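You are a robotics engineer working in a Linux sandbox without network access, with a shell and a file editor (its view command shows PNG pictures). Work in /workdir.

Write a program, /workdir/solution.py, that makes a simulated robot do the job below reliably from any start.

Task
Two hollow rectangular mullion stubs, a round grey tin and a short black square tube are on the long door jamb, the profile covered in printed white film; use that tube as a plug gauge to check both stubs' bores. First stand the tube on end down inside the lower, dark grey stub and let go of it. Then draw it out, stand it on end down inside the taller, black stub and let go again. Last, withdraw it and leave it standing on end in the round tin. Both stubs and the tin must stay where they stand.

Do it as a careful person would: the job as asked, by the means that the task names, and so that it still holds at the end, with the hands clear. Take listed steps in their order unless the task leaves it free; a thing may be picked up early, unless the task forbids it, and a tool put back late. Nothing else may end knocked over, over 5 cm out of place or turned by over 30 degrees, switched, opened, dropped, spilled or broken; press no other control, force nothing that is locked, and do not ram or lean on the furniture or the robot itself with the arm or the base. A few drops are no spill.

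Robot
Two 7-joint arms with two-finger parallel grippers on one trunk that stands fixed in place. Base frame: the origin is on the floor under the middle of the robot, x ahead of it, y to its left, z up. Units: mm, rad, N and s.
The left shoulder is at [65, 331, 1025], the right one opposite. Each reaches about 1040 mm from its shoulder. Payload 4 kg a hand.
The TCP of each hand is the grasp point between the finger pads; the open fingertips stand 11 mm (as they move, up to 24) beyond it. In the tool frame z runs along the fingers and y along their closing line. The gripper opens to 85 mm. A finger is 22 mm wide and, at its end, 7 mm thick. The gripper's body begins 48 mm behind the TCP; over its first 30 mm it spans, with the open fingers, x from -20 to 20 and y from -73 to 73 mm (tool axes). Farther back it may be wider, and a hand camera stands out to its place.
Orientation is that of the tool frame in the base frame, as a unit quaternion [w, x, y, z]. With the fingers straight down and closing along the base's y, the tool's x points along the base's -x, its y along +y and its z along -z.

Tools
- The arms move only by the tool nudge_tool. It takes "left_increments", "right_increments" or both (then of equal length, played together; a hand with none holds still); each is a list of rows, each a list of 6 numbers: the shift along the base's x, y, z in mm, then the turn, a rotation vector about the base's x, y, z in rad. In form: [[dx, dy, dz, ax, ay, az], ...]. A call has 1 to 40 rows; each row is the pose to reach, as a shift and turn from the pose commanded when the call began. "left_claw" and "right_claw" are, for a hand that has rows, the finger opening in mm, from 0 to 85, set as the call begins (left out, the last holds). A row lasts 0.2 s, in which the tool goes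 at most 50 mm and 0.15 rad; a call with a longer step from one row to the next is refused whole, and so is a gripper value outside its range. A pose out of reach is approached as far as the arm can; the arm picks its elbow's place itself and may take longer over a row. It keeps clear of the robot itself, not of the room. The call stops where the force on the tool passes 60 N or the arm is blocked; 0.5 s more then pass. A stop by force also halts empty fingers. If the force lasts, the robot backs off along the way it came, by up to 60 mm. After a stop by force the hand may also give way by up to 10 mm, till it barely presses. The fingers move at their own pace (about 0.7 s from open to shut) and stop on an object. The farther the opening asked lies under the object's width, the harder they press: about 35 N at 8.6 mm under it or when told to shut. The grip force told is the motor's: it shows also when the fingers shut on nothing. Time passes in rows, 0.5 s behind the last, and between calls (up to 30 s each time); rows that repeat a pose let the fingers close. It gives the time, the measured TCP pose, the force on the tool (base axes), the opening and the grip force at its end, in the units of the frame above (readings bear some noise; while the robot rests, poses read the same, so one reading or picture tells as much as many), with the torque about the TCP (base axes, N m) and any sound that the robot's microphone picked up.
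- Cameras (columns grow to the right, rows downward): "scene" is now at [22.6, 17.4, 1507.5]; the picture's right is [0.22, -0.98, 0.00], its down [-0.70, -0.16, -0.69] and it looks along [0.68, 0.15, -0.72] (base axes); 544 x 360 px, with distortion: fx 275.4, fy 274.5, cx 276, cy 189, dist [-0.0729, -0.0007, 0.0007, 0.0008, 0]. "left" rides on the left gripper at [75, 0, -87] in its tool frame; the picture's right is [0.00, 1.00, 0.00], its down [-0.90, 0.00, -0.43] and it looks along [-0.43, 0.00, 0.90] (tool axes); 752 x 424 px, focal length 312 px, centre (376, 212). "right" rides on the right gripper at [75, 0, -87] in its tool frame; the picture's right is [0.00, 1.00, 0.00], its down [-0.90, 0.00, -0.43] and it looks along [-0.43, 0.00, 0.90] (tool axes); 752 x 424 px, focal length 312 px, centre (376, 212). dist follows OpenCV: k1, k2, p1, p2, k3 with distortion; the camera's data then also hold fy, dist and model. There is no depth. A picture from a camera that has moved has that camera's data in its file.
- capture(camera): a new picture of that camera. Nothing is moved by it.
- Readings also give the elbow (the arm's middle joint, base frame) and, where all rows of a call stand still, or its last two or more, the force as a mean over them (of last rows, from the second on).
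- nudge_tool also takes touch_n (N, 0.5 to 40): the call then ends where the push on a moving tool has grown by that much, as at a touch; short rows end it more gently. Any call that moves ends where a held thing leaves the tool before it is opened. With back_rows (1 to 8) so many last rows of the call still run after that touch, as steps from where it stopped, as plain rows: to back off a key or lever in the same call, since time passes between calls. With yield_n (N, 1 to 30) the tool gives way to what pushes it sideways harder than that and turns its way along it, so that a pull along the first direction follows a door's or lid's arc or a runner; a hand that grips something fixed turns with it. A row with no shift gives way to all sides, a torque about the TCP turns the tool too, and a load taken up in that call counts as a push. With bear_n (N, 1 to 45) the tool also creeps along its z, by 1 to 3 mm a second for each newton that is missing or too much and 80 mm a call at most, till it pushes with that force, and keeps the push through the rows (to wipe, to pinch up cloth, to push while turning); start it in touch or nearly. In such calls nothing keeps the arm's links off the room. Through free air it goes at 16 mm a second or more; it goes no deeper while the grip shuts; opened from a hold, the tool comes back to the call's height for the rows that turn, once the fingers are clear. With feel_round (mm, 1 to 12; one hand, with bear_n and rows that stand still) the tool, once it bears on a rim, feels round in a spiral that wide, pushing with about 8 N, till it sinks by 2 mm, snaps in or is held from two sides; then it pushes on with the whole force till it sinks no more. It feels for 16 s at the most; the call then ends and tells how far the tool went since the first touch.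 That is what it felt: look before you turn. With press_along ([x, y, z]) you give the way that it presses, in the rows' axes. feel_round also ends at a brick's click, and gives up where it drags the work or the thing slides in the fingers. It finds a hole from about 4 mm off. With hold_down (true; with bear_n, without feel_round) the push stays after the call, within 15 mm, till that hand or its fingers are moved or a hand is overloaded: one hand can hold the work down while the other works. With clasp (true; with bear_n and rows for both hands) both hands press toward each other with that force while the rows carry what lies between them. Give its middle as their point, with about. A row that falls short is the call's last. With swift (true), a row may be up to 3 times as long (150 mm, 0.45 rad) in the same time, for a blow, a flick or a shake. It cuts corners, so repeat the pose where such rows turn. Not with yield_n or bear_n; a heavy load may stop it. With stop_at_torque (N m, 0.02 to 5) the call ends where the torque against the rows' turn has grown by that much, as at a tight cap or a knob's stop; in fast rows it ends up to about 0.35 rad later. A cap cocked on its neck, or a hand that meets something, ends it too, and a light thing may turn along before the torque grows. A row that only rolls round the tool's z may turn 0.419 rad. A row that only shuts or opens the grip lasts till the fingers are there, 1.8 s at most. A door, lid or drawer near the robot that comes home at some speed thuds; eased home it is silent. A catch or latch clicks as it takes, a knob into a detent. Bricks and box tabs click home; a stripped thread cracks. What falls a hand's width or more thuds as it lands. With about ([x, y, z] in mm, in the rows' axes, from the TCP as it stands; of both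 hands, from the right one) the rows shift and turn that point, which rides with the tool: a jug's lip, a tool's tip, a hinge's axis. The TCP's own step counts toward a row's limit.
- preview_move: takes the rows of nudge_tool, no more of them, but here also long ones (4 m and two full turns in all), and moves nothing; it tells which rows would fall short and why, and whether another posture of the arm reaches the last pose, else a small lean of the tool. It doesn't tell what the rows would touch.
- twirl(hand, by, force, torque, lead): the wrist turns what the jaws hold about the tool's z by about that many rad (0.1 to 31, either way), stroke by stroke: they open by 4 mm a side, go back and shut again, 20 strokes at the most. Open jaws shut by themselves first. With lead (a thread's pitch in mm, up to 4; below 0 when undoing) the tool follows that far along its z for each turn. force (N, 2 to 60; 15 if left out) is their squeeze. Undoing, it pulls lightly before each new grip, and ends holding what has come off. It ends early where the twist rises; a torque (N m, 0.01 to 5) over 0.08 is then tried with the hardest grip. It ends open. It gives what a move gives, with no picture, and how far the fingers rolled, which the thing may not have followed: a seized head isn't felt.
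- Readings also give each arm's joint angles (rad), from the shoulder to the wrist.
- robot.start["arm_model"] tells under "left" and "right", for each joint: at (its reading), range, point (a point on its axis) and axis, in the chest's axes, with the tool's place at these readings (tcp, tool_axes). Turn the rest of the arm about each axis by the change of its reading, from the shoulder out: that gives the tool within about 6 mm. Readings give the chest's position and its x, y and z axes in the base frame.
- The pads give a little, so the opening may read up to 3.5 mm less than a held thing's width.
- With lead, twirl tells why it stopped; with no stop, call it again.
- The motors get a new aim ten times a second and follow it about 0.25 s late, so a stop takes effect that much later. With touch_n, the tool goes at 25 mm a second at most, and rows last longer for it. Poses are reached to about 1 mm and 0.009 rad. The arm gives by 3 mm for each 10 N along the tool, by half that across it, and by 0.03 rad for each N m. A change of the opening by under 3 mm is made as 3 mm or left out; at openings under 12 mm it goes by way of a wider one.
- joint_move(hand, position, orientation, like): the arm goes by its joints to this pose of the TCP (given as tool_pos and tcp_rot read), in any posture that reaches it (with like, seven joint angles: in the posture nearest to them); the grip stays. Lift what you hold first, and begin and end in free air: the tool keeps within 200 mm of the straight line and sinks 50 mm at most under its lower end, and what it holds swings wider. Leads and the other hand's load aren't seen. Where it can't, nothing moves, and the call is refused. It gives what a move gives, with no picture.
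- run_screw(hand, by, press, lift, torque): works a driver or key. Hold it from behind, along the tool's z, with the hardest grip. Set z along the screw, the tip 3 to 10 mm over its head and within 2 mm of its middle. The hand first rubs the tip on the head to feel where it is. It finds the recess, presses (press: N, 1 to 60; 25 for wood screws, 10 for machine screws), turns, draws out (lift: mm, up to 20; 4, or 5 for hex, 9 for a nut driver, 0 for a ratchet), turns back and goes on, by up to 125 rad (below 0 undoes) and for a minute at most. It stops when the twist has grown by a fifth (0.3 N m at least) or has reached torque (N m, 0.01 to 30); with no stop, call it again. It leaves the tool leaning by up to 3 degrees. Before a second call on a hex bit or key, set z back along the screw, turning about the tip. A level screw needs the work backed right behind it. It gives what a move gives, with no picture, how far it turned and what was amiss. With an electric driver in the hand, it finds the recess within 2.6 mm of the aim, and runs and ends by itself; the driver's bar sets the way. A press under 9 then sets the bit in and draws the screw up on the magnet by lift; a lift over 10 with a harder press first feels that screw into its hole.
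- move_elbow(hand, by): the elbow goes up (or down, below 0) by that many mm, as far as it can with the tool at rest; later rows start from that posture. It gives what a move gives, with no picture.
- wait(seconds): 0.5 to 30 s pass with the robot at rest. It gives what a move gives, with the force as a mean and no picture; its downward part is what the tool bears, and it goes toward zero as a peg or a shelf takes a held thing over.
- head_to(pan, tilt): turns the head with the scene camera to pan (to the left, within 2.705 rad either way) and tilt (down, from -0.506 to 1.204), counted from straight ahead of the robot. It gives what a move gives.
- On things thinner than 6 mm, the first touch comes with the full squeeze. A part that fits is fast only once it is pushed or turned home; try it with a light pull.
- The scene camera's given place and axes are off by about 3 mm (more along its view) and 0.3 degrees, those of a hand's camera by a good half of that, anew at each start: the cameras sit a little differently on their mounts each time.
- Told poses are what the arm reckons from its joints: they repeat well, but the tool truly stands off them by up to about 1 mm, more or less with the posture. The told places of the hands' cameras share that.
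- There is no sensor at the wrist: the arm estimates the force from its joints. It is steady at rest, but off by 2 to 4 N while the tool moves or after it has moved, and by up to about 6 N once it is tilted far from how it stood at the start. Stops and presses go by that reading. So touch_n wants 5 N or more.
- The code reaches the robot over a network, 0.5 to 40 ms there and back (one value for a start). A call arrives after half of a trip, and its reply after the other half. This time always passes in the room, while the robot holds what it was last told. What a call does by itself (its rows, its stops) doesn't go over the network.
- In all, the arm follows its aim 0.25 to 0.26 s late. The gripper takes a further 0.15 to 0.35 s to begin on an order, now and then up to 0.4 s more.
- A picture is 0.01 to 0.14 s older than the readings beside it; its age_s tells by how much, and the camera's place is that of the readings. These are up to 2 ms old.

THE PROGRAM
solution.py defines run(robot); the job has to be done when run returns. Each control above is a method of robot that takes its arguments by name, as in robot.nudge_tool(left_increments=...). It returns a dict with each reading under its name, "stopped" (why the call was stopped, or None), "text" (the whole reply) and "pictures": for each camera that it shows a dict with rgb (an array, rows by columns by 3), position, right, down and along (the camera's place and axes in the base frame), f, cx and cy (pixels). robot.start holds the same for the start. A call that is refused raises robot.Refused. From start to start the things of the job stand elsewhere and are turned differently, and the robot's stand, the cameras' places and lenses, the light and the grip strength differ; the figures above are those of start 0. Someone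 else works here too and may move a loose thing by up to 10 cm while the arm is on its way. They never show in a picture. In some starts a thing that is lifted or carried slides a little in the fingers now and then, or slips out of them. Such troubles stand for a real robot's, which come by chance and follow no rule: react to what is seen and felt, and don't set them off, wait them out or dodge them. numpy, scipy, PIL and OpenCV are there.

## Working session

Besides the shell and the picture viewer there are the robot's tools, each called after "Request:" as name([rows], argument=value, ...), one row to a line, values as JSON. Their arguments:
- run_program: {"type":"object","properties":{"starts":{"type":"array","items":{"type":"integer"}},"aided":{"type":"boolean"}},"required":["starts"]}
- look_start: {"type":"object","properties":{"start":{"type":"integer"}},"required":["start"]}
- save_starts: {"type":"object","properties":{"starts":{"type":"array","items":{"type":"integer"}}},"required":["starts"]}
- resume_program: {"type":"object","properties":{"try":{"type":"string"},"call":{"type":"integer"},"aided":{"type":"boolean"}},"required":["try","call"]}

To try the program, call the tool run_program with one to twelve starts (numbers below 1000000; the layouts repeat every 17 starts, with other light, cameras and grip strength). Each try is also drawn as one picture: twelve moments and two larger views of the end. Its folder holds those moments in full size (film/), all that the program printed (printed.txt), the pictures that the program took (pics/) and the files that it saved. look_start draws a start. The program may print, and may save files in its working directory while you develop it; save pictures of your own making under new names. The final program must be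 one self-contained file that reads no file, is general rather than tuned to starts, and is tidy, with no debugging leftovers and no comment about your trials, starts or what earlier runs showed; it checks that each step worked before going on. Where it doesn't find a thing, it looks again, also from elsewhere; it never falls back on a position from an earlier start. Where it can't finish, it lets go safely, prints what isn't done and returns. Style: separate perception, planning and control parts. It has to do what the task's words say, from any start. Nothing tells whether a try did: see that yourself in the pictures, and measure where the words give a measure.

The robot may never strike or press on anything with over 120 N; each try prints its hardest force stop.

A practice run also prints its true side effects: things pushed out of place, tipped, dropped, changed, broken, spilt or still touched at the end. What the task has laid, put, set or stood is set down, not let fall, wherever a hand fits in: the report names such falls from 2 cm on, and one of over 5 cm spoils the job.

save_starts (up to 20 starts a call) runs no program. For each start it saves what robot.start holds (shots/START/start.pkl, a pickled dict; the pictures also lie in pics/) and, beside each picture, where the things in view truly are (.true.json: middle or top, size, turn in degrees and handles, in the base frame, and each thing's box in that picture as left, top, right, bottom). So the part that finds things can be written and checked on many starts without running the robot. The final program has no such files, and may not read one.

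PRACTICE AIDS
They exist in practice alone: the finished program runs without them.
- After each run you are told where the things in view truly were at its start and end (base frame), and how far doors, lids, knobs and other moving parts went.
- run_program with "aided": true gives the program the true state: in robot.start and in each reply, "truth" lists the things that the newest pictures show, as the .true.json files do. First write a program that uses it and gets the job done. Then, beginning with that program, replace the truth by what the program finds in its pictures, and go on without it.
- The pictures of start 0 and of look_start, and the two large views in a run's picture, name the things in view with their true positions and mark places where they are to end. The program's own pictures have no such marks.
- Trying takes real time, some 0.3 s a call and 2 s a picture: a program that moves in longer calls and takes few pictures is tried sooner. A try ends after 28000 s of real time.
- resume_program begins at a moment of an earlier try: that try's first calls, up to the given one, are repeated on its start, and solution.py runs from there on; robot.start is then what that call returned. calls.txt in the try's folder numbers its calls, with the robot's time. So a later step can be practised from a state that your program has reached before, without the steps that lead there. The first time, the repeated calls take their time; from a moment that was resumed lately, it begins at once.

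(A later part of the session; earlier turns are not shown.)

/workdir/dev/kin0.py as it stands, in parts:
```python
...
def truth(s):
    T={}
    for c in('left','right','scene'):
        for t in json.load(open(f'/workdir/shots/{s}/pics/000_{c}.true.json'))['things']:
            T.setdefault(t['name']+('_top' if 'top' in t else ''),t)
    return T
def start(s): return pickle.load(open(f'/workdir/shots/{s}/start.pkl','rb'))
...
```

View /workdir/runs/002_start0/film.png

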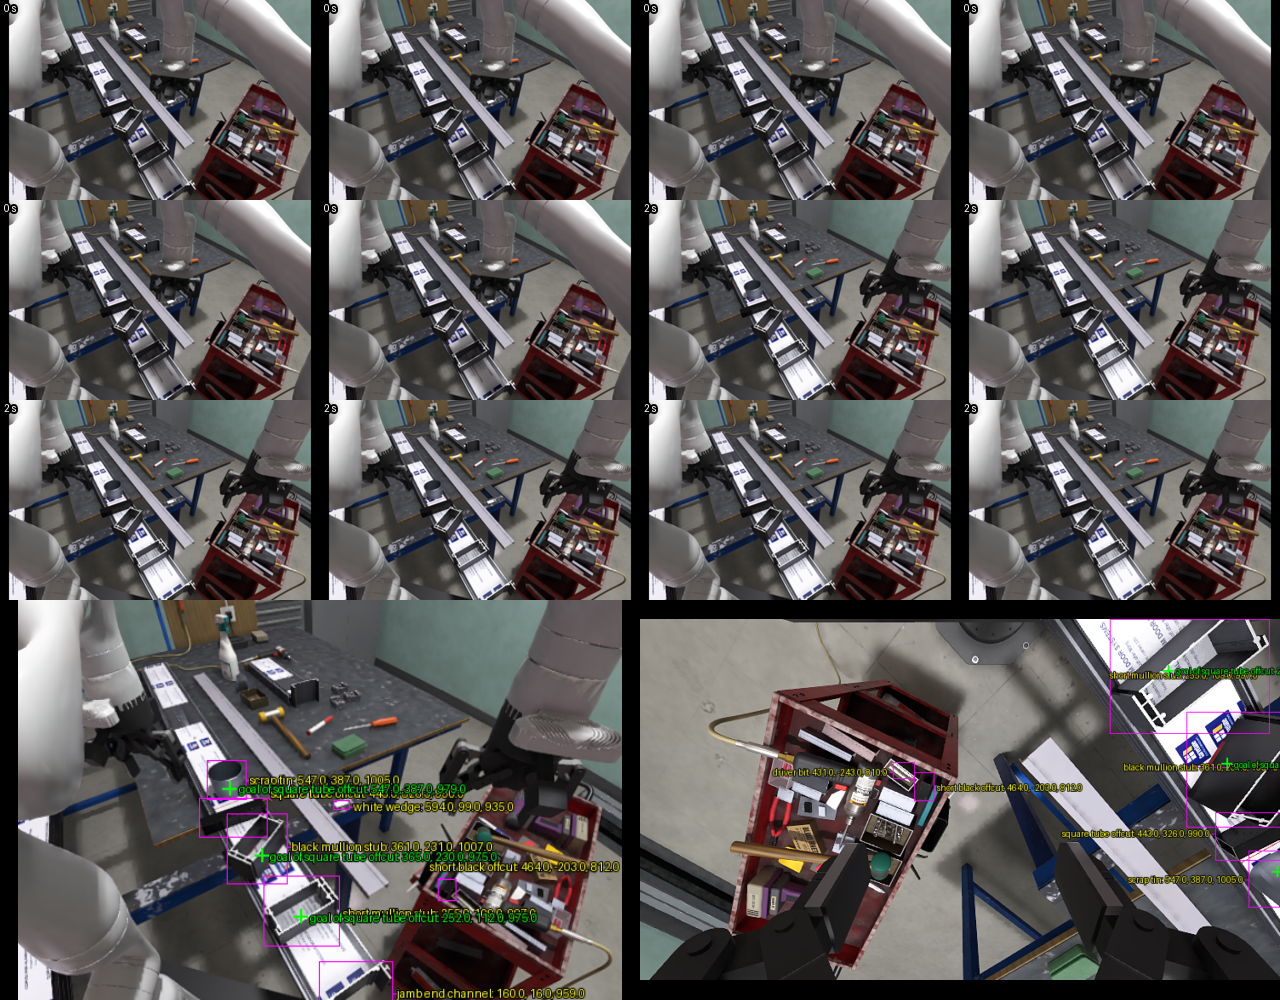

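```bash
cd /workdir/dev && cat > aided1.py <<'E'
import numpy as np, pickle, itertools
from scipy.spatial.transform import Rotation as Rot
UP=np.array([0,0,1.]); DOWN=np.diag([1.,-1,-1]); FLOOR=975.
def heading(a): return np.array([np.cos(a),np.sin(a),0.])
def wrap(a): return (a+np.pi)%(2*np.pi)-np.pi
def rz(a): return Rot.from_rotvec(a*UP).as_matrix()
def attitude(yaw,lean=np.zeros(3)): return Rot.from_rotvec(np.cross(UP,lean)).as_matrix()@rz(yaw)@DOWN
def split(R):
    w=-R[:,2]; t=np.arccos(np.clip(w[2],-1,1)); h=np.array([w[0],w[1],0]); lean=h/max(np.linalg.norm(h),1e-9)*t
    x=Rot.from_rotvec(-np.cross(UP,lean)).apply(R[:,0]); return np.arctan2(x[1],x[0]),lean
S=np.array([65,331,1025.])
def joints(p,R):
    z=R[:,2]; W=p-309.5*z; v=W-S; d=np.linalg.norm(v); u=v/d; a,b=421,314.5
    q4=np.arccos(np.clip((d*d-a*a-b*b)/(2*a*b),-1,1))
    n=np.cross(UP,u); n/=np.linalg.norm(n); al=(d*d+a*a-b*b)/(2*d)
    E=S+al*u+np.sqrt(max(a*a-al*al,0))*np.cross(u,n); f=(W-E)/np.linalg.norm(W-E)
    q6=np.arccos(f@z); k=np.cross(f,z); k/=np.linalg.norm(k)
    q5=np.arctan2(np.cross(n,k)@f,n@k); q7=np.arctan2(np.cross(k,-R[:,1])@z,-k@R[:,1])
    return q4,q5,q6,q7,np.hypot(v[0],v[1])
def margin(p,R):
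    q4,q5,q6,q7,r=joints(p,R)
    return min(2.53-q4,q4-0.1,2.04-q6,q6-0.25,3.05-abs(q7),3.05-abs(q5),(r-70)/200)
def unwrapped(p,R):
    yaw,lean=split(R); v=p-309.5*R[:,2]-S; az=np.arctan2(v[1],v[0]); return az+wrap(yaw-az),lean
def blend(a,b,step=35,turn=0.11):
    y0,l0=unwrapped(*a); y1,l1=unwrapped(*b)
    n=int(np.ceil(max(np.linalg.norm(b[0]-a[0])/step,(np.hypot(y1-y0,np.linalg.norm(l1-l0)))/turn,1e-3)))
    return [(a[0]+(b[0]-a[0])*s,attitude(y0+(y1-y0)*s,l0+(l1-l0)*s)) for s in np.arange(1,n+1)/n]
def box(x,y,z,d=9):
    return np.array(list(itertools.product(*[np.linspace(a,b,int(np.ceil(abs(b-a)/d))+1) for a,b in(x,y,z)])))
def hand(w):
    tip=np.sqrt(57.5**2-(w/2-5.5)**2)-33; g=w/2
    half=np.vstack([box((-11,11),(g,g+7),(tip,tip-18)),box((-11,11),(g,g+14),(tip-18,tip-38)),box((-14,14),(g,g+31),(tip-40,tip-60)),box((-20,20),(0,70),(-48,-80),14),box((-42,42),(0,42),(-80,-200),20),box((40,98),(0,48),(-72,-115),15)])
    return np.vstack([half,half*[1,-1,1]])
def clearance(pts,obs):
    best=[]
    for c,yaw,half,top in obs:
        q=(pts[:,:2]-c)@rz(yaw)[:2,:2]
        e=np.abs(q)-half if len(half)==2 else (np.linalg.norm(q,axis=1)-half[0])[:,None]
        e=np.column_stack([e,pts[:,2]-top]); best.append((np.linalg.norm(np.maximum(e,0),axis=1)+np.minimum(e.max(1),0)).min())
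    return min(best)
def plan(tc,ta,stub,obs):
    out=[]
    for sg,th,off,w in itertools.product((1,-1),np.radians([15,25,35,45,55]),(5,20,35,50),(58,46)):
        a=sg*ta; R=attitude(np.arctan2(-a[1],-a[0]),th*a); p=tc+off*a; p[2]=FLOOR+4+24*np.cos(th)+11*np.sin(th)
        cl=clearance(hand(w)@R.T+p,obs); m=min(margin(p,R),margin(p+90*UP,R))
        if m<0.03: continue
        for k in range(4):
            g=stub[1]+k*np.pi/2; h=heading(g); Rq=attitude(g,(np.pi/2-th)*h); pq=np.append(stub[0],FLOOR+75+off)+(p[2]-990)*h
            m2=min(margin(pq,Rq),margin(pq+90*UP,Rq))
            if m2<0.03: continue
            cl2=min(clearance(hand(x)@Rq.T+pq,obs) for x in(30,52))
            m3=min(margin(*x) for x in blend((p+90*UP,R),(pq+90*UP,Rq),100,0.4))
            cost=-min(cl,18)/6-min(cl2,20)/10-4*min(m,m2,m3,0.35)+(w<50)*0.5+abs(off-30)/60+abs(np.degrees(th)-42)/40+0.08*abs(unwrapped(p,R)[0]-unwrapped(pq,Rq)[0])+5*(min(cl,cl2)<4)+5*(m3<0.03)
            out.append((cost,dict(p=p,R=R,pq=pq,Rq=Rq,w=w,info=np.round([np.degrees(np.arctan2(a[1],a[0])),np.degrees(th),off,w,np.degrees(g),cl,cl2,m,m2,m3],2))))
    out.sort(key=lambda x:x[0]); return [o[1] for o in out]
class C:
    def __init__(s,robot): s.r=robot; s.last=dict(robot.start); s.log=[]; s.T={}; s.note(robot.start)
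    def note(s,r):
        for t in r.get('truth',[]): s.T[t['name']+('_top' if 'top' in t else '')]=t
    def pose(s,h='left'):
        q=s.last[h+'_tcp_rot']; return np.array(s.last[h+'_tool_pos']),Rot.from_quat(q[1:]+q[:1]).as_matrix()
    def rows(s,path,h='left'):
        p0,R0=s.pose(h); return [[float(v) for v in list(p-p0)+list(Rot.from_matrix(R@R0.T).as_rotvec())] for p,R in path]
    def route(s,way,step=35,turn=0.11):
        a=s.pose(); path=[]
        for b in way: path+=blend(a,b,step,turn); a=b
        return path
    def ok(s,way):
        t=s.r.preview_move(left_increments=s.rows(s.route(way,150,0.45)))['text']
        if 'every row' not in t: print('   preview',t)
        return 'every row' in t
    def go(s,tag,way,claw=None,step=35,turn=0.11,**k):
        path=s.route(way,step,turn)
        if claw is not None:k['left_claw']=claw
        for i in range(0,len(path),40):
            r=s.r.nudge_tool(left_increments=s.rows(path[i:i+40]),**k); s.last.update(r); s.note(r)
            if r['stopped']: break
        L=s.last; t=s.T['square tube offcut']; p,R=s.pose()
        print(f"{L['time']:5.1f} {tag:8s} stop={r['stopped']} err",np.round(p-way[-1][0],1),round(Rot.from_matrix(R@way[-1][1].T).magnitude(),3),'F',L['left_wrist_force'],'w',L['left_gripper_width'],L['left_grasp_force'],'q',np.round(L['left_joint angles'],2),np.round(joints(p,R),2)[:4],'| tube',t['centre'],t.get('yaw'),t.get('tilt'),t.get('foot_top_z'),'inhand',np.round((np.array(t['centre'])-p)@R,1),[(k_,v) for k_,v in r.items() if 'sound' in k_ or 'heard' in k_])
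        if r['stopped']: print(r['text'].split('\n')[0])
        return r
    def cap(s,tag,*cams):
        for c in cams:
            r=s.r.capture(camera=c); s.note(r)
            s.log.append(dict(tag=tag,cam=c,pic=r['pictures'][c],truth=dict(s.T),state={k:v for k,v in s.last.items() if k not in('pictures','truth')}))
    def stub(s,n):
        return np.array(s.T[n+' mullion stub bore_top']['top'][:2]),np.radians(s.T[n+' mullion stub']['yaw'])
    def obs(s):
        o=[(np.array(s.T[n]['centre'][:2]),np.radians(s.T[n]['yaw']),np.array([58,27.]),s.T[n]['foot_top_z'][1]) for n in('short mullion stub','black mullion stub')]
        return o+[(np.array(s.T['scrap tin']['centre'][:2]),0,np.array([43.]),1035)]
    def tube(s):
        t=s.T['square tube offcut']; return np.array(t['centre']),heading(np.radians(t['yaw']+90))
def run(robot):
    c=C(robot)
    try: job(c)
    finally: pickle.dump(c.log,open('log.pkl','wb'))
def job(c):
    robot=c.r
    p,R=c.pose('right'); tgt=np.array([330,-200,1220.])
    r=robot.nudge_tool(right_increments=[[float(v) for v in (tgt-p)*k/8]+[0,0,0] for k in range(1,9)]); c.last.update(r)
    c.last.update(robot.head_to(pan=0.55,tilt=0.85)); c.cap('start','scene')
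    Rs=attitude(np.radians(125))
    c.go('survey',[(np.array([520,380,1190.]),Rs)]); c.cap('survey1','left')
    c.go('survey',[(np.array([350,160,1190.]),Rs)]); c.cap('survey2','left')
    for attempt in range(4):
        tc,ta=c.tube()
        for g in plan(tc,ta,c.stub('short'),c.obs())[:12]:
            print(g['info'])
            if c.ok([(g['p']+90*UP,g['R']),(g['p'],g['R']),(g['p']+90*UP,g['R']),(g['pq']+90*UP,g['Rq']),(g['pq'],g['Rq'])]): break
        else: print('NO PLAN'); return
        c.go('hover',[(g['p']+90*UP,g['R'])],claw=g['w']); c.cap('hover','left')
        if np.linalg.norm(c.tube()[0]-tc)>2: print('MOVED'); continue
        c.go('down',[(g['p']+35*UP,g['R'])],step=20); 
        if np.linalg.norm(c.tube()[0]-tc)>2: print('MOVED2'); c.go('up',[(g['p']+90*UP,g['R'])]); continue
        c.go('down',[(g['p'],g['R'])],step=5,touch_n=10); c.cap('atgrip','left')
        if np.linalg.norm(c.tube()[0]-tc)>2: print('MOVED3'); c.go('up',[(g['p']+90*UP,g['R'])]); continue
        break
    c.go('shut',[c.pose()],claw=0)
    r=c.go('lift',[(g['p']+90*UP,g['R'])],step=15); c.cap('lifted','left')
    if c.last['left_gripper_width']<20: print('LOST'); c.cap('lost','scene'); return
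    c.go('carry',[(g['pq']+90*UP,g['Rq'])],step=25,turn=0.09); c.cap('over1','left','scene')
    if c.last['left_gripper_width']<20: print('LOST'); return
    c.go('low',[(g['pq']+55*UP,g['Rq'])],step=15); c.cap('over1b','left')
    c.go('insert',[(g['pq']-10*UP,g['Rq'])],step=4,touch_n=6); c.cap('in1','left')
    c.go('open',[c.pose()],claw=52); c.cap('free1','left')
    c.go('away',[(g['pq']+90*UP,g['Rq'])],step=20); c.cap('away1','left')
    for i,name in((2,'black'),(3,'tin')):
        tc=c.tube()[0]; gy=split(c.pose()[1])[0]
        if c.T['square tube offcut']['foot_top_z'][1]<1110: print('NOT STANDING'); return
        gy=min([gy+k*np.pi/2 for k in range(4)],key=lambda y:abs(wrap(y-0.1)))
        R=attitude(gy); p=np.append(tc[:2],1125-33)
        c.go('above',[(p+80*UP,R)],claw=60); c.cap(f'top{i}','left')
        c.go('down',[(p,R)],step=5,touch_n=10); c.cap(f'attop{i}','left')
        c.go('shut',[c.pose()],claw=0)
        c.go('lift',[(p+90*UP,R)],step=15); c.cap(f'lifted{i}','left')
        if c.last['left_gripper_width']<20: print('LOST'); c.cap('lost','scene'); return
        if name=='black':
            xy,y=c.stub('black'); y=min([y+k*np.pi/2 for k in range(4)],key=lambda y:abs(wrap(y-0.0)))
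        else: xy=np.array(c.T['scrap tin']['centre'][:2]); y=gy
        R=attitude(y); p=np.append(xy,1125-33)
        c.go('carry',[(p+90*UP,R)],step=25,turn=0.09); c.cap(f'over{i}','left','scene')
        if c.last['left_gripper_width']<20: print('LOST'); return
        xy2=c.stub('black')[0] if name=='black' else np.array(c.T['scrap tin']['centre'][:2])
        if np.linalg.norm(xy2-xy)>2:
            print('TARGET MOVED',xy,xy2); p=np.append(xy2,1125-33); c.go('carry',[(p+90*UP,R)],step=25); c.cap(f'over{i}','left')
        c.go('insert',[(p-10*UP,R)],step=4,touch_n=6)
        c.go('open',[c.pose()],claw=60)
        c.go('away',[(p+80*UP,R)],step=20); 
    c.cap('end','left','scene')
if __name__=='__main__':
    import kin0,time
    for s in range(17):
        st=kin0.start(s); st['truth']=list(kin0.truth(s).values())
        class Rb: start=st
        c=C(Rb); t=time.time(); P=plan(*c.tube(),c.stub('short'),c.obs()); np.set_printoptions(suppress=True,linewidth=200); print(s,len(P),P[0]['info'],round(time.time()-t,1),np.round(joints(*c.pose()),2),st['left_joint angles'][3:])
E
python3 aided1.py; cp aided1.py ../solution.py; sed -i '2a np.set_printoptions(suppress=True,linewidth=250)' ../solution.py
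```

```text
0 90 [130.    55.    20.    58.    46.    33.54  24.27   0.26   0.27   0.27] 0.5 [  1.48  -0.     1.68  -2.9  305.78] [1.494, -0.225, 1.724, -2.539]
1 132 [-79.    45.    50.    58.    46.    14.58  41.62   0.16   0.13   0.11] 0.7 [  1.51  -0.     1.68  -2.83 291.58] [1.492, -0.005, 1.681, -2.817]
2 78 [135.    55.    35.    58.   226.    17.51  39.27   0.42   0.22   0.22] 0.5 [  1.37   0.     1.84  -2.73 274.58] [1.358, 0.0, 1.84, -2.724]
3 32 [178.    15.    20.    58.   226.    19.08  33.24   0.63   0.06   0.06] 0.2 [  1.45   0.     1.9   -2.96 212.08] [1.421, -0.206, 1.937, -2.532]
4 152 [-85.    45.    20.    58.   136.    18.95  25.46   0.21   0.16   0.26] 0.6 [  1.5    0.     1.68  -2.86 298.17] [1.484, 0.0, 1.679, -2.855]
5 120 [110.    55.    20.    58.    46.    24.75  24.27   0.51   0.3    0.3 ] 0.5 [  1.49   0.     1.68  -2.87 300.94] [1.477, 0.0, 1.679, -2.868]
6 90 [135.    55.    20.    58.    46.    51.26  24.27   0.29   0.3    0.3 ] 0.4 [  1.56  -0.     1.68  -2.7  269.98] [1.536, -0.028, 1.684, -2.655]
7 32 [177.    35.    35.    58.   226.    45.35  42.39   0.07   0.14   0.14] 0.3 [  1.51  -0.     1.68  -2.84 293.56] [1.494, -0.002, 1.681, -2.831]
8 88 [135.    45.    35.    58.   226.    21.04  40.46   0.51   0.19   0.19] 0.6 [  1.4   -0.     1.77  -2.85 296.06] [1.393, 0.003, 1.77, -2.848]
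9 84 [135.    45.    50.    58.   226.    22.27  55.46   0.63   0.21   0.21] 0.6 [  1.47   0.     1.68  -2.9  307.93] [1.463, 0.0, 1.679, -2.901]
10 84 [-143.     45.     20.     58.    226.     18.17   25.46    0.39    0.23    0.23] 0.6 [  1.46  -0.     1.68  -2.94 315.24] [1.447, -0.002, 1.679, -2.932]
11 84 [-48.    15.    20.    46.   226.    14.21  33.24   0.15   0.06   0.06] 0.6 [  1.46  -0.     1.76  -2.72 272.53] [1.442, -0.023, 1.765, -2.681]
12 90 [134.    45.    35.    58.    46.    41.38  26.62   0.23   0.29   0.29] 0.5 [  1.36  -0.     1.79  -2.87 301.02] [1.351, 0.0, 1.796, -2.871]
13 100 [-62.    25.    20.    58.   226.    34.31  30.01   0.16   0.11   0.11] 0.5 [  1.37  -0.     1.79  -2.63 298.13] [1.363, 0.005, 1.794, -2.634]
14 96 [ 47.    25.    20.    58.   226.    41.34  30.01   0.1    0.11   0.11] 0.4 [  1.47   0.     1.68  -2.91 308.53] [1.459, 0.002, 1.677, -2.908]
15 26 [180.    35.    35.    58.   226.    34.86  42.39   0.07   0.11   0.11] 0.2 [  1.49   0.     1.76  -2.65 262.66] [1.463, -0.04, 1.765, -2.587]
16 140 [ 62.    45.     5.    58.   226.    20.4   10.46   0.16   0.11   0.11] 0.7 [  1.35  -0.     1.68  -2.66 358.26] [1.346, -0.059, 1.691, -2.597]
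```

Request:
run_program(starts=[0,1,2,3], aided=true)

```text
start 0: the program ran to its end; ended at 19 s after 17 calls; force stops 0; side effects: none; picture: runs/003_start0/film.png
truly, at the start (base frame, mm): square tube offcut middle [443.0, 326.0, 990.0], turned 40.0 degrees; short mullion stub bore top [252.0, 112.0, 975.0], turned -44.0 degrees; black mullion stub bore top [365.0, 230.0, 975.0], turned 167.0 degrees; scrap tin top [547.0, 387.0, 979.0], turned 136.0 degrees; short mullion stub middle [255.0, 109.0, 997.0], turned -44.0 degrees; black mullion stub middle [361.0, 231.0, 1007.0], turned 167.0 degrees; scrap tin middle [547.0, 387.0, 1005.0], turned 136.0 degrees; jamb end channel middle [160.0, 16.0, 959.0], slid to 7.0 (shut 0.0, open 20.0); white wedge middle [594.0, 99.0, 935.0], turned -45.0 degrees; front jamb screw middle [636.0, 495.0, 964.0], turned -45.0 degrees
truly, at the end (base frame, mm): square tube offcut middle [443.0, 326.0, 990.0], turned 40.0 degrees; short mullion stub bore top [252.0, 112.0, 975.0], turned -44.0 degrees; black mullion stub bore top [365.0, 230.0, 975.0], turned 167.0 degrees; scrap tin top [547.0, 387.0, 979.0], turned 136.0 degrees; scrap tin middle [547.0, 387.0, 1005.0], turned 136.0 degrees; black mullion stub middle [361.0, 231.0, 1007.0], turned 167.0 degrees; front jamb screw middle [636.0, 495.0, 964.0], turned -45.0 degrees; short mullion stub middle [255.0, 109.0, 997.0], turned -44.0 degrees; white wedge middle [594.0, 99.0, 935.0], turned -45.0 degrees; jamb end channel middle [160.0, 16.0, 959.0], slid to 7.0 (shut 0.0, open 20.0); door jamb profile middle [718.0, 577.0, 952.0], turned -45.0 degrees; pale grey cover trim middle [813.0, 436.0, 940.0], turned -45.0 degrees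; driver bit middle [431.0, -243.0, 810.0], turned 49.0 degrees; driver bit middle [439.0, -250.0, 810.0], turned 49.0 degrees; short black offcut middle [464.0, -203.0, 812.0], turned 61.0 degrees; small bit box middle [435.0, -247.0, 807.0], turned -41.0 degrees
truly, parts that move: jamb end channel slides from 0 (shut) to 20 (open) mm: 7 at the start, 7 to 7 on the way, 7 at the end
  5.8 survey   stop=None err [ 0.  -0.2 -0.2] 0.004 F [0.1, 0.2, -1.1] w 85.0 0.0 q [ 0.41  0.49  1.09  0.94 -0.47  1.92 -1.73] [ 0.93 -0.    1.83 -2.07] | tube [443.0, 326.0, 990.0] 40.0 0 [975.0, 1005.0] inhand [  0.2 -94.1 199.7] []
  8.0 survey   stop=None err [-0.7 -0.2  0.1] 0.006 F [0.8, 0.9, -0.4] w 85.0 0.0 q [ 1.52  0.08  1.12  1.36 -0.07  1.75 -2.61] [ 1.34  0.01  1.75 -2.73] | tube [443.0, 326.0, 990.0] 40.0 0 [975.0, 1005.0] inhand [ 81.3 171.3 201.2] []
[130.    55.    20.    58.    46.    33.54  24.27   0.26   0.27   0.27]
 14.9 hover    stop=None err [0.5 0.7 0.4] 0.005 F [-1.1, 2.1, 0.3] w 58.4 0.1 q [ 1.79 -1.51  0.61  2.1   1.04  1.36 -0.14] [ 2.1  -1.01  1.31  2.12] | tube [443.0, 326.0, 990.0] 40.0 0 [975.0, 1005.0] inhand [-72.3   0.8  75. ] []
 15.9 down     stop=stopped in row 3 (left hand): the arm was blocked (upper arm on something outside); the commanded pose is now the measured one err [-0.4 -3.2 44.8] 0.024 F [0.6, 0.5, 0.8] w 58.4 0.0 q [ 1.79 -1.51  0.63  2.13  1.06  1.35 -0.14] [ 2.13 -1.01  1.27  2.15] | tube [443.0, 326.0, 990.0] 40.0 0 [975.0, 1005.0] inhand [-63.9  -0.7  68.1] []
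time: 15.9
 17.1 down     stop=stopped in row 4 (left hand): the arm was blocked (upper arm on something outside); the commanded pose is now the measured one err [-0.4 -5.2 72.7] 0.047 F [-2.0, -0.1, 0.2] w 58.4 0.0 q [ 1.79 -1.51  0.64  2.15  1.08  1.34 -0.14] [ 2.15 -1.01  1.24  2.17] | tube [443.0, 326.0, 990.0] 40.0 0 [975.0, 1005.0] inhand [-58.3  -0.6  63.4] []
time: 17.1
 18.4 shut     stop=None err [0.1 0.  0.1] 0.0 F [-2.0, 0.1, 0.2] w 0.0 27.5 q [ 1.79 -1.51  0.64  2.15  1.08  1.34 -0.14] [ 2.15 -1.01  1.24  2.17] | tube [443.0, 326.0, 990.0] 40.0 0 [975.0, 1005.0] inhand [-58.4  -0.5  63.4] []
 19.4 lift     stop=None err [ 0.4  0.4 -0.5] 0.003 F [-0.1, 0.1, -0.1] w 0.0 28.2 q [ 1.78 -1.5   0.62  2.11  1.04  1.35 -0.13] [ 2.1  -1.01  1.31  2.12] | tube [443.0, 326.0, 990.0] 40.0 0 [975.0, 1005.0] inhand [-71.5   0.8  74.5] []
LOST

start 1: the program ran to its end; ended at 49 s after 40 calls; force stops 0; side effects: stub tipped; stub was pushed out of place; picture: runs/003_start1/film.png
truly, at the start (base frame, mm): square tube offcut middle [439.0, 313.0, 990.0], turned -169.0 degrees; short mullion stub bore top [252.0, 112.0, 975.0], turned -44.0 degrees; black mullion stub bore top [336.0, 184.0, 975.0], turned -100.0 degrees; scrap tin top [546.0, 399.0, 979.0], turned 60.0 degrees; short mullion stub middle [255.0, 109.0, 997.0], turned -44.0 degrees; black mullion stub middle [336.0, 180.0, 1007.0], turned -100.0 degrees; scrap tin middle [546.0, 399.0, 1005.0], turned 60.0 degrees; jamb end channel middle [160.0, 16.0, 959.0], slid to 7.0 (shut 0.0, open 20.0); white wedge middle [594.0, 99.0, 935.0], turned -45.0 degrees; front jamb screw middle [636.0, 495.0, 964.0], turned -45.0 degrees; black head profile middle [260.0, 794.0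, 952.0], turned -45.0 degrees
truly, at the end (base frame, mm): square tube offcut middle [310.0, 123.0, 1030.0], turned 46.0 degrees; short mullion stub bore top [249.0, 106.0, 975.0], turned -50.0 degrees; black mullion stub bore top [333.0, 95.0, 968.0], turned -44.0 degrees; scrap tin top [546.0, 399.0, 979.0], turned 60.0 degrees; short mullion stub middle [252.0, 103.0, 997.0], turned -50.0 degrees; black mullion stub middle [353.0, 75.0, 984.0], turned -44.0 degrees; jamb end channel middle [160.0, 16.0, 959.0], slid to 7.0 (shut 0.0, open 20.0); white wedge middle [594.0, 99.0, 935.0], turned -45.0 degrees; scrap tin middle [546.0, 399.0, 1005.0], turned 60.0 degrees; driver bit middle [431.0, -243.0, 810.0], turned 49.0 degrees; driver bit middle [439.0, -250.0, 810.0], turned 49.0 degrees; short black offcut middle [464.0, -203.0, 812.0], turned 61.0 degrees; small bit box middle [435.0, -247.0, 807.0], turned -41.0 degrees; tall white offcut middle [481.0, -253.0, 815.0], turned -26.0 degrees; long grey offcut middle [372.0, -336.0, 805.0], turned -35.0 degrees; teal tapping block middle [499.0, -193.0, 813.0], turned -25.0 degrees
truly, parts that move: jamb end channel slides from 0 (shut) to 20 (open) mm: 7 at the start, 7 to 7 on the way, 7 at the end
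[-0.2, -1.0, 0.8] w 52.0 0.1 q [-0.37  0.21 -0.62  1.78 -0.55  1.61 -0.96] [ 1.82 -0.61  1.68 -0.85] | tube [253.0, 113.0, 1050.0] 136.0 90 [975.0, 1125.0] inhand [27.5 -0.1 45.3] []
 31.2 away     stop=None err [-0.3 -0.2  0.3] 0.006 F [-1.3, -0.9, -0.8] w 52.0 0.1 q [-0.38  0.14 -0.6   1.56 -0.61  1.86 -1.1 ] [ 1.59 -0.66  1.9  -1.03] | tube [253.0, 113.0, 1050.0] 136.0 90 [975.0, 1125.0] inhand [ 90.6  -0.3 107.8] []
 33.4 above    stop=None err [ 0.5 -0.3 -0.5] 0.006 F [-3.6, 0.5, 1.1] w 60.0 0.1 q [-0.09 -0.04 -0.86  1.48 -0.04  1.69 -1.58] [ 1.51 -0.    1.69 -1.67] | tube [253.0, 113.0, 1050.0] 136.0 90 [975.0, 1125.0] inhand [  0.2  -0.2 121.5] []
 37.2 down     stop=None err [0.1 0.1 0.2] 0.009 F [-0.1, 1.0, 1.8] w 60.0 0.1 q [-0.08 -0.04 -0.86  1.74 -0.04  1.44 -1.58] [ 1.76 -0.01  1.44 -1.65] | tube [253.0, 113.0, 1050.0] 136.0 90 [975.0, 1125.0] inhand [ 0.1  0.2 42.2] []
 39.1 shut     stop=None err [-0.1 -0.1  0.1] 0.009 F [-0.9, 1.1, 0.8] w 30.8 40.9 q [-0.08 -0.04 -0.86  1.74 -0.03  1.44 -1.58] [ 1.76  0.    1.44 -1.67] | tube [253.0, 113.0, 1050.0] 136.0 90 [975.0, 1125.0] inhand [-0.1  0.2 42.3] []
 40.8 lift     stop=None err [-0.5  0.6  0.7] 0.003 F [-1.4, 0.0, -1.9] w 30.8 40.1 q [-0.08 -0.05 -0.84  1.45 -0.04  1.72 -1.58] [ 1.48  0.    1.72 -1.67] | tube [253.0, 113.0, 1140.0] 136.0 90 [1065.0, 1215.0] inhand [-0.1  0.7 42.7] []
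 45.0 carry    stop=None err [ 0.3 -0.5 -1. ] 0.004 F [-3.5, 0.3, -1.8] w 30.8 40.5 q [-0.08  0.22 -1.02  1.28  0.18  1.74 -0.11] [ 1.32 -0.    1.72  0.07] | tube [331.0, 98.0, 1139.0] 45.0 90 [1064.0, 1214.0] inhand [-0.6 -0.3 42. ] []
 46.9 insert   stop=stopped in row 7 (left hand): the force on the tool changed by as much as was asked; the commanded pose now lies on the row's line, as far along as the tool got err [ 0.2  0.3 81.1] 0.002 F [-1.6, 0.6, -0.3] w 30.8 40.7 q [-0.09  0.21 -1.02  1.35  0.18  1.68 -0.11] [ 1.38 -0.    1.66  0.07] | tube [330.0, 99.0, 1121.0] 45.0 90 [1046.0, 1196.0] inhand [-1.4  0.3 42.1] []
time: 46.9
 48.2 open     stop=None err [ 0.  -0.1  0.1] 0.0 F [-1.5, 0.4, 0.5] w 60.5 0.1 q [-0.09  0.21 -1.02  1.35  0.18  1.68 -0.11] [ 1.38 -0.    1.66  0.07] | tube [310.0, 123.0, 1030.0] 46.0 145 [975.0, 1085.0] inhand [-32.6  -2.8 133.2] []
 49.0 away     stop=None err [0.4 0.  0.1] 0.002 F [-1.6, 0.3, -1.0] w 60.5 0.0 q [-0.08  0.21 -1.01  1.32  0.18  1.71 -0.11] [ 1.35 -0.    1.69  0.07] | tube [310.0, 123.0, 1030.0] 46.0 145 [975.0, 1085.0] inhand [-32.9  -2.9 142.1] []
NOT STANDING

start 2: the program ran to its end; ended at 73 s after 57 calls; force stops 0; side effects: stub was pushed out of place; picture: runs/003_start2/film.png
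truly, at the start (base frame, mm): square tube offcut middle [509.0, 368.0, 990.0], turned 45.0 degrees; short mullion stub bore top [287.0, 147.0, 975.0], turned -44.0 degrees; black mullion stub bore top [358.0, 226.0, 975.0], turned 117.0 degrees; scrap tin top [582.0, 424.0, 979.0], turned -51.0 degrees; short mullion stub middle [290.0, 144.0, 997.0], turned -44.0 degrees; black mullion stub middle [356.0, 230.0, 1007.0], turned 117.0 degrees; jamb end channel middle [196.0, 51.0, 959.0], slid to 7.0 (shut 0.0, open 20.0); scrap tin middle [582.0, 424.0, 1005.0], turned -51.0 degrees; white wedge middle [629.0, 134.0, 935.0], turned -45.0 degrees
truly, at the end (base frame, mm): square tube offcut middle [582.0, 424.0, 1054.0], turned 87.0 degrees; short mullion stub bore top [280.0, 143.0, 975.0], turned -39.0 degrees; scrap tin middle [582.0, 424.0, 1005.0], turned -50.0 degrees; front jamb screw middle [672.0, 530.0, 964.0], turned -45.0 degrees; door jamb profile middle [754.0, 612.0, 952.0], turned -45.0 degrees; pale grey cover trim middle [848.0, 471.0, 940.0], turned -45.0 degrees; black mullion stub middle [329.0, 219.0, 1007.0], turned 87.0 degrees; white wedge middle [629.0, 134.0, 935.0], turned -45.0 degrees; jamb end channel middle [196.0, 51.0, 959.0], slid to 7.0 (shut 0.0, open 20.0); short mullion stub middle [283.0, 140.0, 997.0], turned -39.0 degrees; driver bit middle [466.0, -208.0, 810.0], turned 49.0 degrees; long grey offcut middle [407.0, -301.0, 805.0], turned -35.0 degrees; driver bit middle [474.0, -215.0, 810.0], turned 49.0 degrees; small bit box middle [471.0, -212.0, 807.0], turned -41.0 degrees; short black offcut middle [500.0, -168.0, 812.0], turned 61.0 degrees; tall white offcut middle [516.0, -218.0, 815.0], turned -26.0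 degrees
truly, parts that move: jamb end channel slides from 0 (shut) to 20 (open) mm: 7 at the start, 7 to 7 on the way, 7 at the end
stop=None err [1.  0.6 0.2] 0.0 F [-0.1, 1.7, -1.5] w 60.4 0.1 q [ 0.35 -0.04 -0.04  1.75 -0.    1.43 -0.34] [ 1.77 -0.    1.43 -0.35] | tube [329.0, 215.0, 1050.0] 87.0 90 [975.0, 1125.0] inhand [-0.3  0.6 42. ] []
 54.0 away     stop=None err [-0.3 -0.3  0.1] 0.004 F [1.2, 0.9, -0.4] w 60.4 0.0 q [ 0.35 -0.05 -0.04  1.5  -0.    1.69 -0.34] [ 1.51 -0.    1.69 -0.36] | tube [329.0, 215.0, 1050.0] 87.0 90 [975.0, 1125.0] inhand [  0.3  -0.8 122.1] []
 54.7 above    stop=None err [-0.5 -0.6 -0.1] 0.007 F [0.5, 1.3, -1.8] w 60.4 0.1 q [ 0.36 -0.05 -0.04  1.5   0.    1.68 -0.35] [ 1.52  0.    1.68 -0.37] | tube [329.0, 215.0, 1050.0] 87.0 90 [975.0, 1125.0] inhand [ -0.3  -0.4 121.9] []
 58.5 down     stop=None err [ 0.3  0.3 -0.9] 0.007 F [1.5, 1.3, 1.2] w 60.4 0.1 q [ 0.35 -0.04 -0.05  1.75  0.    1.44 -0.34] [ 1.76  0.    1.43 -0.36] | tube [329.0, 215.0, 1050.0] 87.0 90 [975.0, 1125.0] inhand [-0.1  0.6 41.1] []
 59.9 shut     stop=None err [-0.2  0.   0.8] 0.003 F [1.2, 2.0, -0.3] w 30.8 26.4 q [ 0.35 -0.04 -0.05  1.75  0.    1.44 -0.34] [ 1.76  0.    1.44 -0.36] | tube [329.0, 215.0, 1050.0] 87.0 90 [975.0, 1125.0] inhand [ 0.2  0.5 41.9] []
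 61.8 lift     stop=None err [-0.2  0.1  0.3] 0.003 F [-0.2, 1.7, -2.4] w 30.8 26.2 q [ 0.35 -0.04 -0.05  1.46  0.    1.72 -0.34] [ 1.48  0.    1.72 -0.36] | tube [329.0, 215.0, 1140.0] 87.0 90 [1065.0, 1215.0] inhand [ 0.2  0.2 42.3] []
 65.2 carry    stop=None err [ 0.3 -0.3 -0.1] 0.007 F [-0.1, 1.0, -2.1] w 30.8 26.6 q [-0.13  0.6   0.18  0.58 -0.12  1.96  0.28] [ 0.61 -0.01  1.94  0.23] | tube [583.0, 423.0, 1140.0] 87.0 90 [1065.0, 1215.0] inhand [ 0.6  0.4 41.9] []
 70.6 insert   stop=stopped in row 24 (left hand): the force on the tool changed by as much as was asked; the commanded pose now lies on the row's line, as far along as the tool got err [-0.1  0.  13.9] 0.003 F [0.1, 0.1, 0.6] w 30.8 26.2 q [-0.1   0.54  0.17  0.97 -0.09  1.64  0.29] [0.99 0.   1.62 0.23] | tube [582.0, 424.0, 1054.0] 87.0 90 [979.0, 1129.0] inhand [ 0.2  0.1 41.9] []
time: 70.6
 72.0 open     stop=None err [ 0.   0.  -0.1] 0.0 F [0.5, 0.0, 0.6] w 60.4 0.0 q [-0.1   0.54  0.17  0.97 -0.09  1.64  0.29] [0.99 0.   1.62 0.23] | tube [582.0, 424.0, 1054.0] 87.0 90 [979.0, 1129.0] inhand [ 0.2  0.1 41.8] []
 73.3 away     stop=None err [ 0.3  0.7 -0.9] 0.007 F [2.4, -0.7, -2.3] w 60.4 0.1 q [-0.12  0.59  0.17  0.64 -0.1   1.92  0.27] [0.67 0.   1.9  0.22] | tube [582.0, 424.0, 1054.0] 87.0 90 [979.0, 1129.0] inhand [ -0.5   1.2 117.1] []

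start 3: the program ran to its end; ended at 9 s after 19 calls; force stops 0; side effects: none; picture: runs/003_start3/film.png
truly, at the start (base frame, mm): square tube offcut middle [544.0, 322.0, 990.0], turned -92.0 degrees; short mullion stub bore top [322.0, 112.0, 975.0], turned -44.0 degrees; black mullion stub bore top [429.0, 207.0, 975.0], turned -123.0 degrees; scrap tin top [650.0, 439.0, 979.0], turned -45.0 degrees; short mullion stub middle [325.0, 109.0, 997.0], turned -44.0 degrees; black mullion stub middle [427.0, 204.0, 1007.0], turned -123.0 degrees; jamb end channel middle [231.0, 16.0, 959.0], slid to 7.0 (shut 0.0, open 20.0); white wedge middle [665.0, 99.0, 935.0], turned -45.0 degrees; short black offcut middle [535.0, -203.0, 812.0], turned 61.0 degrees; teal tapping block middle [569.0, -193.0, 813.0], turned -25.0 degrees; scrap tin middle [650.0, 439.0, 1005.0], turned -45.0 degrees
truly, at the end (base frame, mm): square tube offcut middle [544.0, 322.0, 990.0], turned -92.0 degrees; short mullion stub bore top [322.0, 112.0, 975.0], turned -44.0 degrees; black mullion stub bore top [429.0, 207.0, 975.0], turned -123.0 degrees; black mullion stub middle [427.0, 204.0, 1007.0], turned -123.0 degrees; short mullion stub middle [325.0, 109.0, 997.0], turned -44.0 degrees; jamb end channel middle [231.0, 16.0, 959.0], slid to 7.0 (shut 0.0, open 20.0); white wedge middle [665.0, 99.0, 935.0], turned -45.0 degrees; driver bit middle [502.0, -243.0, 810.0], turned 49.0 degrees
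truly, parts that move: jamb end channel slides from 0 (shut) to 20 (open) mm: 7 at the start, 7 to 7 on the way, 7 at the end
lder); short by 9.0 mm and 0.908 rad; another posture of the arm reaches the last pose)
[178.    15.     5.    58.   226.    28.85  18.24   0.64   0.08   0.08]
   preview left hand would fall short: row 10, 11, 12, 13, 14 (row 10: the arm would meet the robot's body; short by 13.0 mm and 1.449 rad; another posture of the arm reaches the last pose)
[178.    15.    20.    46.   226.    19.08  33.24   0.63   0.06   0.06]
   preview left hand would fall short: row 10, 11, 12, 13, 14 (row 10: the arm would meet the robot's body; short by 13.0 mm and 1.466 rad; another posture of the arm reaches the last pose)
[178.    25.    20.    46.   226.    14.61  30.01   0.36   0.11   0.11]
   preview left hand would fall short: row 11, 12, 13, 14, 15 (row 11: joint 6, 7 at its end (1 is at the shoulder); short by 9.0 mm and 0.908 rad; another posture of the arm reaches the last pose)
[178.    25.     5.    46.   226.    22.49  15.01   0.37   0.14   0.14]
   preview left hand would fall short: row 11, 12, 13, 14, 15 (row 11: joint 6, 7 at its end (1 is at the shoulder); short by 9.0 mm and 0.908 rad; another posture of the arm reaches the last pose)
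[178.    35.     5.    58.   226.    16.41  12.39   0.08   0.2    0.2 ]
   preview left hand would fall short: row 11, 12, 13, 14, 15 (row 11: joint 6, 7 at its end (1 is at the shoulder); short by 9.0 mm and 0.908 rad; another posture of the arm reaches the last pose)
[178.    15.     5.    46.   226.    28.85  18.24   0.64   0.08   0.08]
   preview left hand would fall short: row 10, 11, 12, 13, 14 (row 10: the arm would meet the robot's body; short by 13.0 mm and 1.449 rad; another posture of the arm reaches the last pose)
[178.    35.    20.    58.   226.     8.75  27.39   0.08   0.17   0.17]
   preview left hand would fall short: row 11, 12, 13, 14, 15 (row 11: joint 6, 7 at its end (1 is at the shoulder); short by 9.0 mm and 0.89 rad; another posture of the arm reaches the last pose)
[178.    35.     5.    46.   226.    16.41  12.39   0.08   0.2    0.2 ]
   preview left hand would fall short: row 11, 12, 13, 14, 15 (row 11: joint 6, 7 at its end (1 is at the shoulder); short by 9.0 mm and 0.908 rad; another posture of the arm reaches the last pose)
[178.    25.    35.    58.   226.     6.89  45.01   0.36   0.08   0.08]
   preview left hand would fall short: row 11, 12, 13, 14, 15 (row 11: joint 6, 7 at its end (1 is at the shoulder); short by 9.0 mm and 0.89 rad; another posture of the arm reaches the last pose)
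NO PLAN
```

```bash
cd /workdir && for s in 1 2; do echo "## $s"; cut -c1-330 runs/003_start$s/printed.txt | head -16; done; ls runs/003_start1
```

```text
## 1
  5.7 survey   stop=None err [ 0.4 -0.3  0. ] 0.004 F [-2.5, -0.4, 0.3] w 85.2 0.0 q [-0.26  0.41 -0.3   0.89  0.12  1.86 -2.15] [ 0.92  0.    1.84 -2.08] | tube [439.0, 313.0, 990.0] -169.0 0 [975.0, 1005.0] inhand [  -8.7 -104.6  200.2] []
  8.6 survey   stop=None err [0.1 0.7 0.1] 0.006 F [-1.4, 0.0, 0.2] w 85.2 0.0 q [ 0.12  0.08 -0.46  1.32  0.04  1.74 -2.75] [ 1.35  0.    1.74 -2.72] | tube [439.0, 313.0, 990.0] -169.0 0 [975.0, 1005.0] inhand [ 73.8 160.1 200.1] []
[-79.    45.    50.    58.    46.    14.58  41.62   0.16   0.13   0.11]
 11.9 hover    stop=None err [ 0.9 -0.3  0.6] 0.003 F [-2.9, 2.4, 1.2] w 58.5 0.1 q [ 0.38  0.55 -0.35  1.28  0.67  1.96 -2.44] [ 1.31  0.56  1.88 -2.33] | tube [439.0, 313.0, 990.0] -169.0 0 [975.0, 1005.0] inhand [-37.9  -0.8 109.5] []
 13.1 down     stop=None err [-0.6  0.3 -1. ] 0.005 F [-3.0, 2.0, 0.3] w 58.5 0.0 q [ 0.38  0.59 -0.33  1.4   0.65  1.83 -2.53] [ 1.43  0.54  1.74 -2.41] | tube [439.0, 313.0, 990.0] -169.0 0 [975.0, 1005.0] inhand [ 1.3  0.5 68.8] []
 15.8 down     stop=None err [-0.7 -0.6 -0.1] 0.006 F [-2.3, 2.0, -0.2] w 58.5 0.1 q [ 0.39  0.63 -0.32  1.45  0.65  1.75 -2.58] [ 1.48  0.53  1.67 -2.47] | tube [439.0, 313.0, 990.0] -169.0 0 [975.0, 1005.0] inhand [26.1  1.2 45.3] []
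 17.2 shut     stop=None err [0.  0.  0.1] 0.0 F [-2.3, 2.0, -0.1] w 30.0 40.7 q [ 0.39  0.63 -0.32  1.45  0.65  1.76 -2.58] [ 1.48  0.53  1.67 -2.47] | tube [438.0, 313.0, 990.0] -169.0 0 [975.0, 1005.0] inhand [26.2  0.2 45.5] []
 19.1 lift     stop=None err [-0.1  0.5  0.9] 0.003 F [-2.6, 2.6, -2.4] w 30.0 40.9 q [ 0.39  0.54 -0.33  1.29  0.67  1.95 -2.44] [ 1.32  0.56  1.88 -2.34] | tube [439.0, 315.0, 1081.0] -170.0 0 [1066.0, 1096.0] inhand [26.7  0.4 46.1] []
 23.5 carry    stop=None err [ 0.6  0.3 -0.5] 0.009 F [-0.2, 0.4, -1.0] w 30.0 41.2 q [-0.36  0.14 -0.58  1.56 -0.61  1.86 -1.09] [ 1.59 -0.66  1.9  -1.02] | tube [253.0, 112.0, 1138.0] 136.0 90 [1063.0, 1214.0] inhand [26.6  0.1 46.2] []
 24.7 low      stop=None err [-0.6 -0.6 -0.2] 0.008 F [-2.5, 0.0, 0.5] w 30.0 40.4 q [-0.39  0.17 -0.63  1.65 -0.57  1.76 -1.05] [ 1.68 -0.64  1.82 -0.96] | tube [252.0, 112.0, 1103.0] 136.0 90 [1028.0, 1179.0] inhand [27.6  0.3 45.7] []
 28.5 insert   stop=stopped in row 16 (left hand): the force on the tool changed by as much as was asked; the commanded pose now lies on the row's line, as far along as the tool got err [ 0.   0.  11.5] 0.008 F [0.0, -0.7, 1.5] w 30.0 41.1 q [-0.37  0.21 -0.62  1.78 -0.55  1.61 -0.96] [ 1.82 -0.61  1.68 -0.85] | tube [252.0, 113
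time: 28.5
 29.7 open     stop=None err [0. 0. 0.] 0.0 F [-0.2, -1.0, 0.8] w 52.0 0.1 q [-0.37  0.21 -0.62  1.78 -0.55  1.61 -0.96] [ 1.82 -0.61  1.68 -0.85] | tube [253.0, 113.0, 1050.0] 136.0 90 [975.0, 1125.0] inhand [27.5 -0.1 45.3] []
 31.2 away     stop=None err [-0.3 -0.2  0.3] 0.006 F [-1.3, -0.9, -0.8] w 52.0 0.1 q [-0.38  0.14 -0.6   1.56 -0.61  1.86 -1.1 ] [ 1.59 -0.66  1.9  -1.03] | tube [253.0, 113.0, 1050.0] 136.0 90 [975.0, 1125.0] inhand [ 90.6  -0.3 107.8] []
 33.4 above    stop=None err [ 0.5 -0.3 -0.5] 0.006 F [-3.6, 0.5, 1.1] w 60.0 0.1 q [-0.09 -0.04 -0.86  1.48 -0.04  1.69 -1.58] [ 1.51 -0.    1.69 -1.67] | tube [253.0, 113.0, 1050.0] 136.0 90 [975.0, 1125.0] inhand [  0.2  -0.2 121.5] []
 37.2 down     stop=None err [0.1 0.1 0.2] 0.009 F [-0.1, 1.0, 1.8] w 60.0 0.1 q [-0.08 -0.04 -0.86  1.74 -0.04  1.44 -1.58] [ 1.76 -0.01  1.44 -1.65] | tube [253.0, 113.0, 1050.0] 136.0 90 [975.0, 1125.0] inhand [ 0.1  0.2 42.2] []
## 2
  5.6 survey   stop=None err [ 0.8 -0.4  0.1] 0.009 F [1.0, -0.5, -2.1] w 85.2 0.1 q [-0.21  0.41 -0.18  0.89  0.08  1.86 -2.12] [ 0.92  0.    1.85 -2.07] | tube [509.0, 368.0, 990.0] 45.0 0 [975.0, 1005.0] inhand [ -4.  -15.2 200.2] []
  8.0 survey   stop=None err [-1.3  0.1  0.1] 0.011 F [2.0, 2.8, -1.7] w 85.2 0.3 q [ 0.2   0.07 -0.37  1.33  0.03  1.74 -2.74] [ 1.35  0.    1.73 -2.73] | tube [509.0, 368.0, 990.0] 45.0 0 [975.0, 1005.0] inhand [ 78.8 249.2 201.6] []
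[135.    55.    35.    58.   226.    17.51  39.27   0.42   0.22   0.22]
   preview left hand would fall short: row 10, 11, 12, 13, 14, 15 (row 10: joint 6, 7 at its end (1 is at the shoulder); short by 9.0 mm and 0.75 rad; another posture of the arm reaches the last pose)
[135.    45.    35.    58.   226.    17.34  40.46   0.49   0.16   0.16]
   preview left hand would fall short: row 10, 11, 12, 13, 14, 15 (row 10: joint 6, 7 at its end (1 is at the shoulder); short by 9.0 mm and 0.785 rad; another posture of the arm reaches the last pose)
[135.    55.    35.    58.    46.    17.51  39.27   0.42   0.17   0.17]
 14.8 hover    stop=None err [1.  0.7 0.3] 0.004 F [-1.8, 1.6, 0.6] w 58.3 0.0 q [-0.36  0.2   0.5   1.96 -1.1   1.35  2.11] [ 1.96 -1.04  1.26  2.06] | tube [509.0, 368.0, 990.0] 45.0 0 [975.0, 1005.0] inhand [-63.7   1.6  87. ] []
 16.0 down     stop=None err [-1.1 -0.2 -1. ] 0.002 F [-0.7, 0.0, -1.5] w 58.3 0.1 q [-0.39  0.29  0.49  2.07 -1.17  1.3   2.3 ] [ 2.07 -1.1   1.16  2.24] | tube [509.0, 368.0, 990.0] 45.0 0 [975.0, 1005.0] inhand [-17.1  -0.8  55.4] []
 18.0 down     stop=None err [0.5 0.6 0.7] 0.002 F [-1.4, 1.7, -1.1] w 58.3 0.1 q [-0.41  0.36  0.48  2.11 -1.22  1.27  2.42] [ 2.11 -1.15  1.11  2.35] | tube [509.0, 368.0, 990.0] 45.0 0 [975.0, 1005.0] inhand [ 9.8  0.8 35.8] []
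 19.4 shut     stop=None err [ 0.2 -0.4  0.3] 0.005 F [0.8, 1.6, -0.4] w 30.0 26.6 q [-0.41  0.36  0.47  2.11 -1.22  1.27  2.41] [ 2.11 -1.15  1.11  2.34] | tube [510.0, 368.0, 990.0] 45.0 0 [975.0, 1005.0] inhand [ 9.8 -0.  36.2] []
 21.1 lift     stop=None err [-0.6 -0.2  0. ] 0.006 F [0.3, 1.4, -2.3] w 30.0 26.8 q [-0.38  0.19  0.48  1.97 -1.1   1.35  2.11] [ 1.97 -1.04  1.26  2.06] | tube [509.0, 368.0, 1079.0] 45.0 0 [1064.0, 1095.0] inhand [ 9.6 -0.4 36.2] []
 26.1 carry    stop=None err [ 0.6 -0.4 -0.7] 0.007 F [0.6, 0.4, -5.4] w 30.0 26.1 q [ 0.2   0.12  0.08  1.5  -0.51  1.89 -0.98] [ 1.52 -0.51  1.88 -1.  ] | tube [283.0, 142.0, 1138.0] 135.0 95 [1062.0, 1214.0] inhand [ 6.   0.  40.2] []
 27.3 low      stop=None err [-0.4  0.9  0.5] 0.005 F [0.5, 1.0, -3.0] w 30.0 26.2 q [ 0.2   0.12  0.08  1.61 -0.49  1.79 -0.94] [ 1.62 -0.49  1.78 -0.95] | tube [282.0, 143.0, 1104.0] 136.0 95 [1028.0, 1180.0] inhand [ 5.6 -0.  40.5] []
 31.1 insert   stop=stopped in row 16 (left hand): the force on the tool changed by as much as was asked; the commanded pose now lies on the row's line, as far along as the tool got err [-0.3 -0.5 12.4] 0.005 F [-0.2, -0.3, -0.4] w 30.0 26.4 q [ 0.19  0.15  0.08  1.75 -0.48  1.64 -0.86] [ 1.76 -0.48  1.63 -0.87] | tube [282.0, 1
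time: 31.1
calls.txt
film
film.png
log.pkl
pics
printed.txt
solution.py
```

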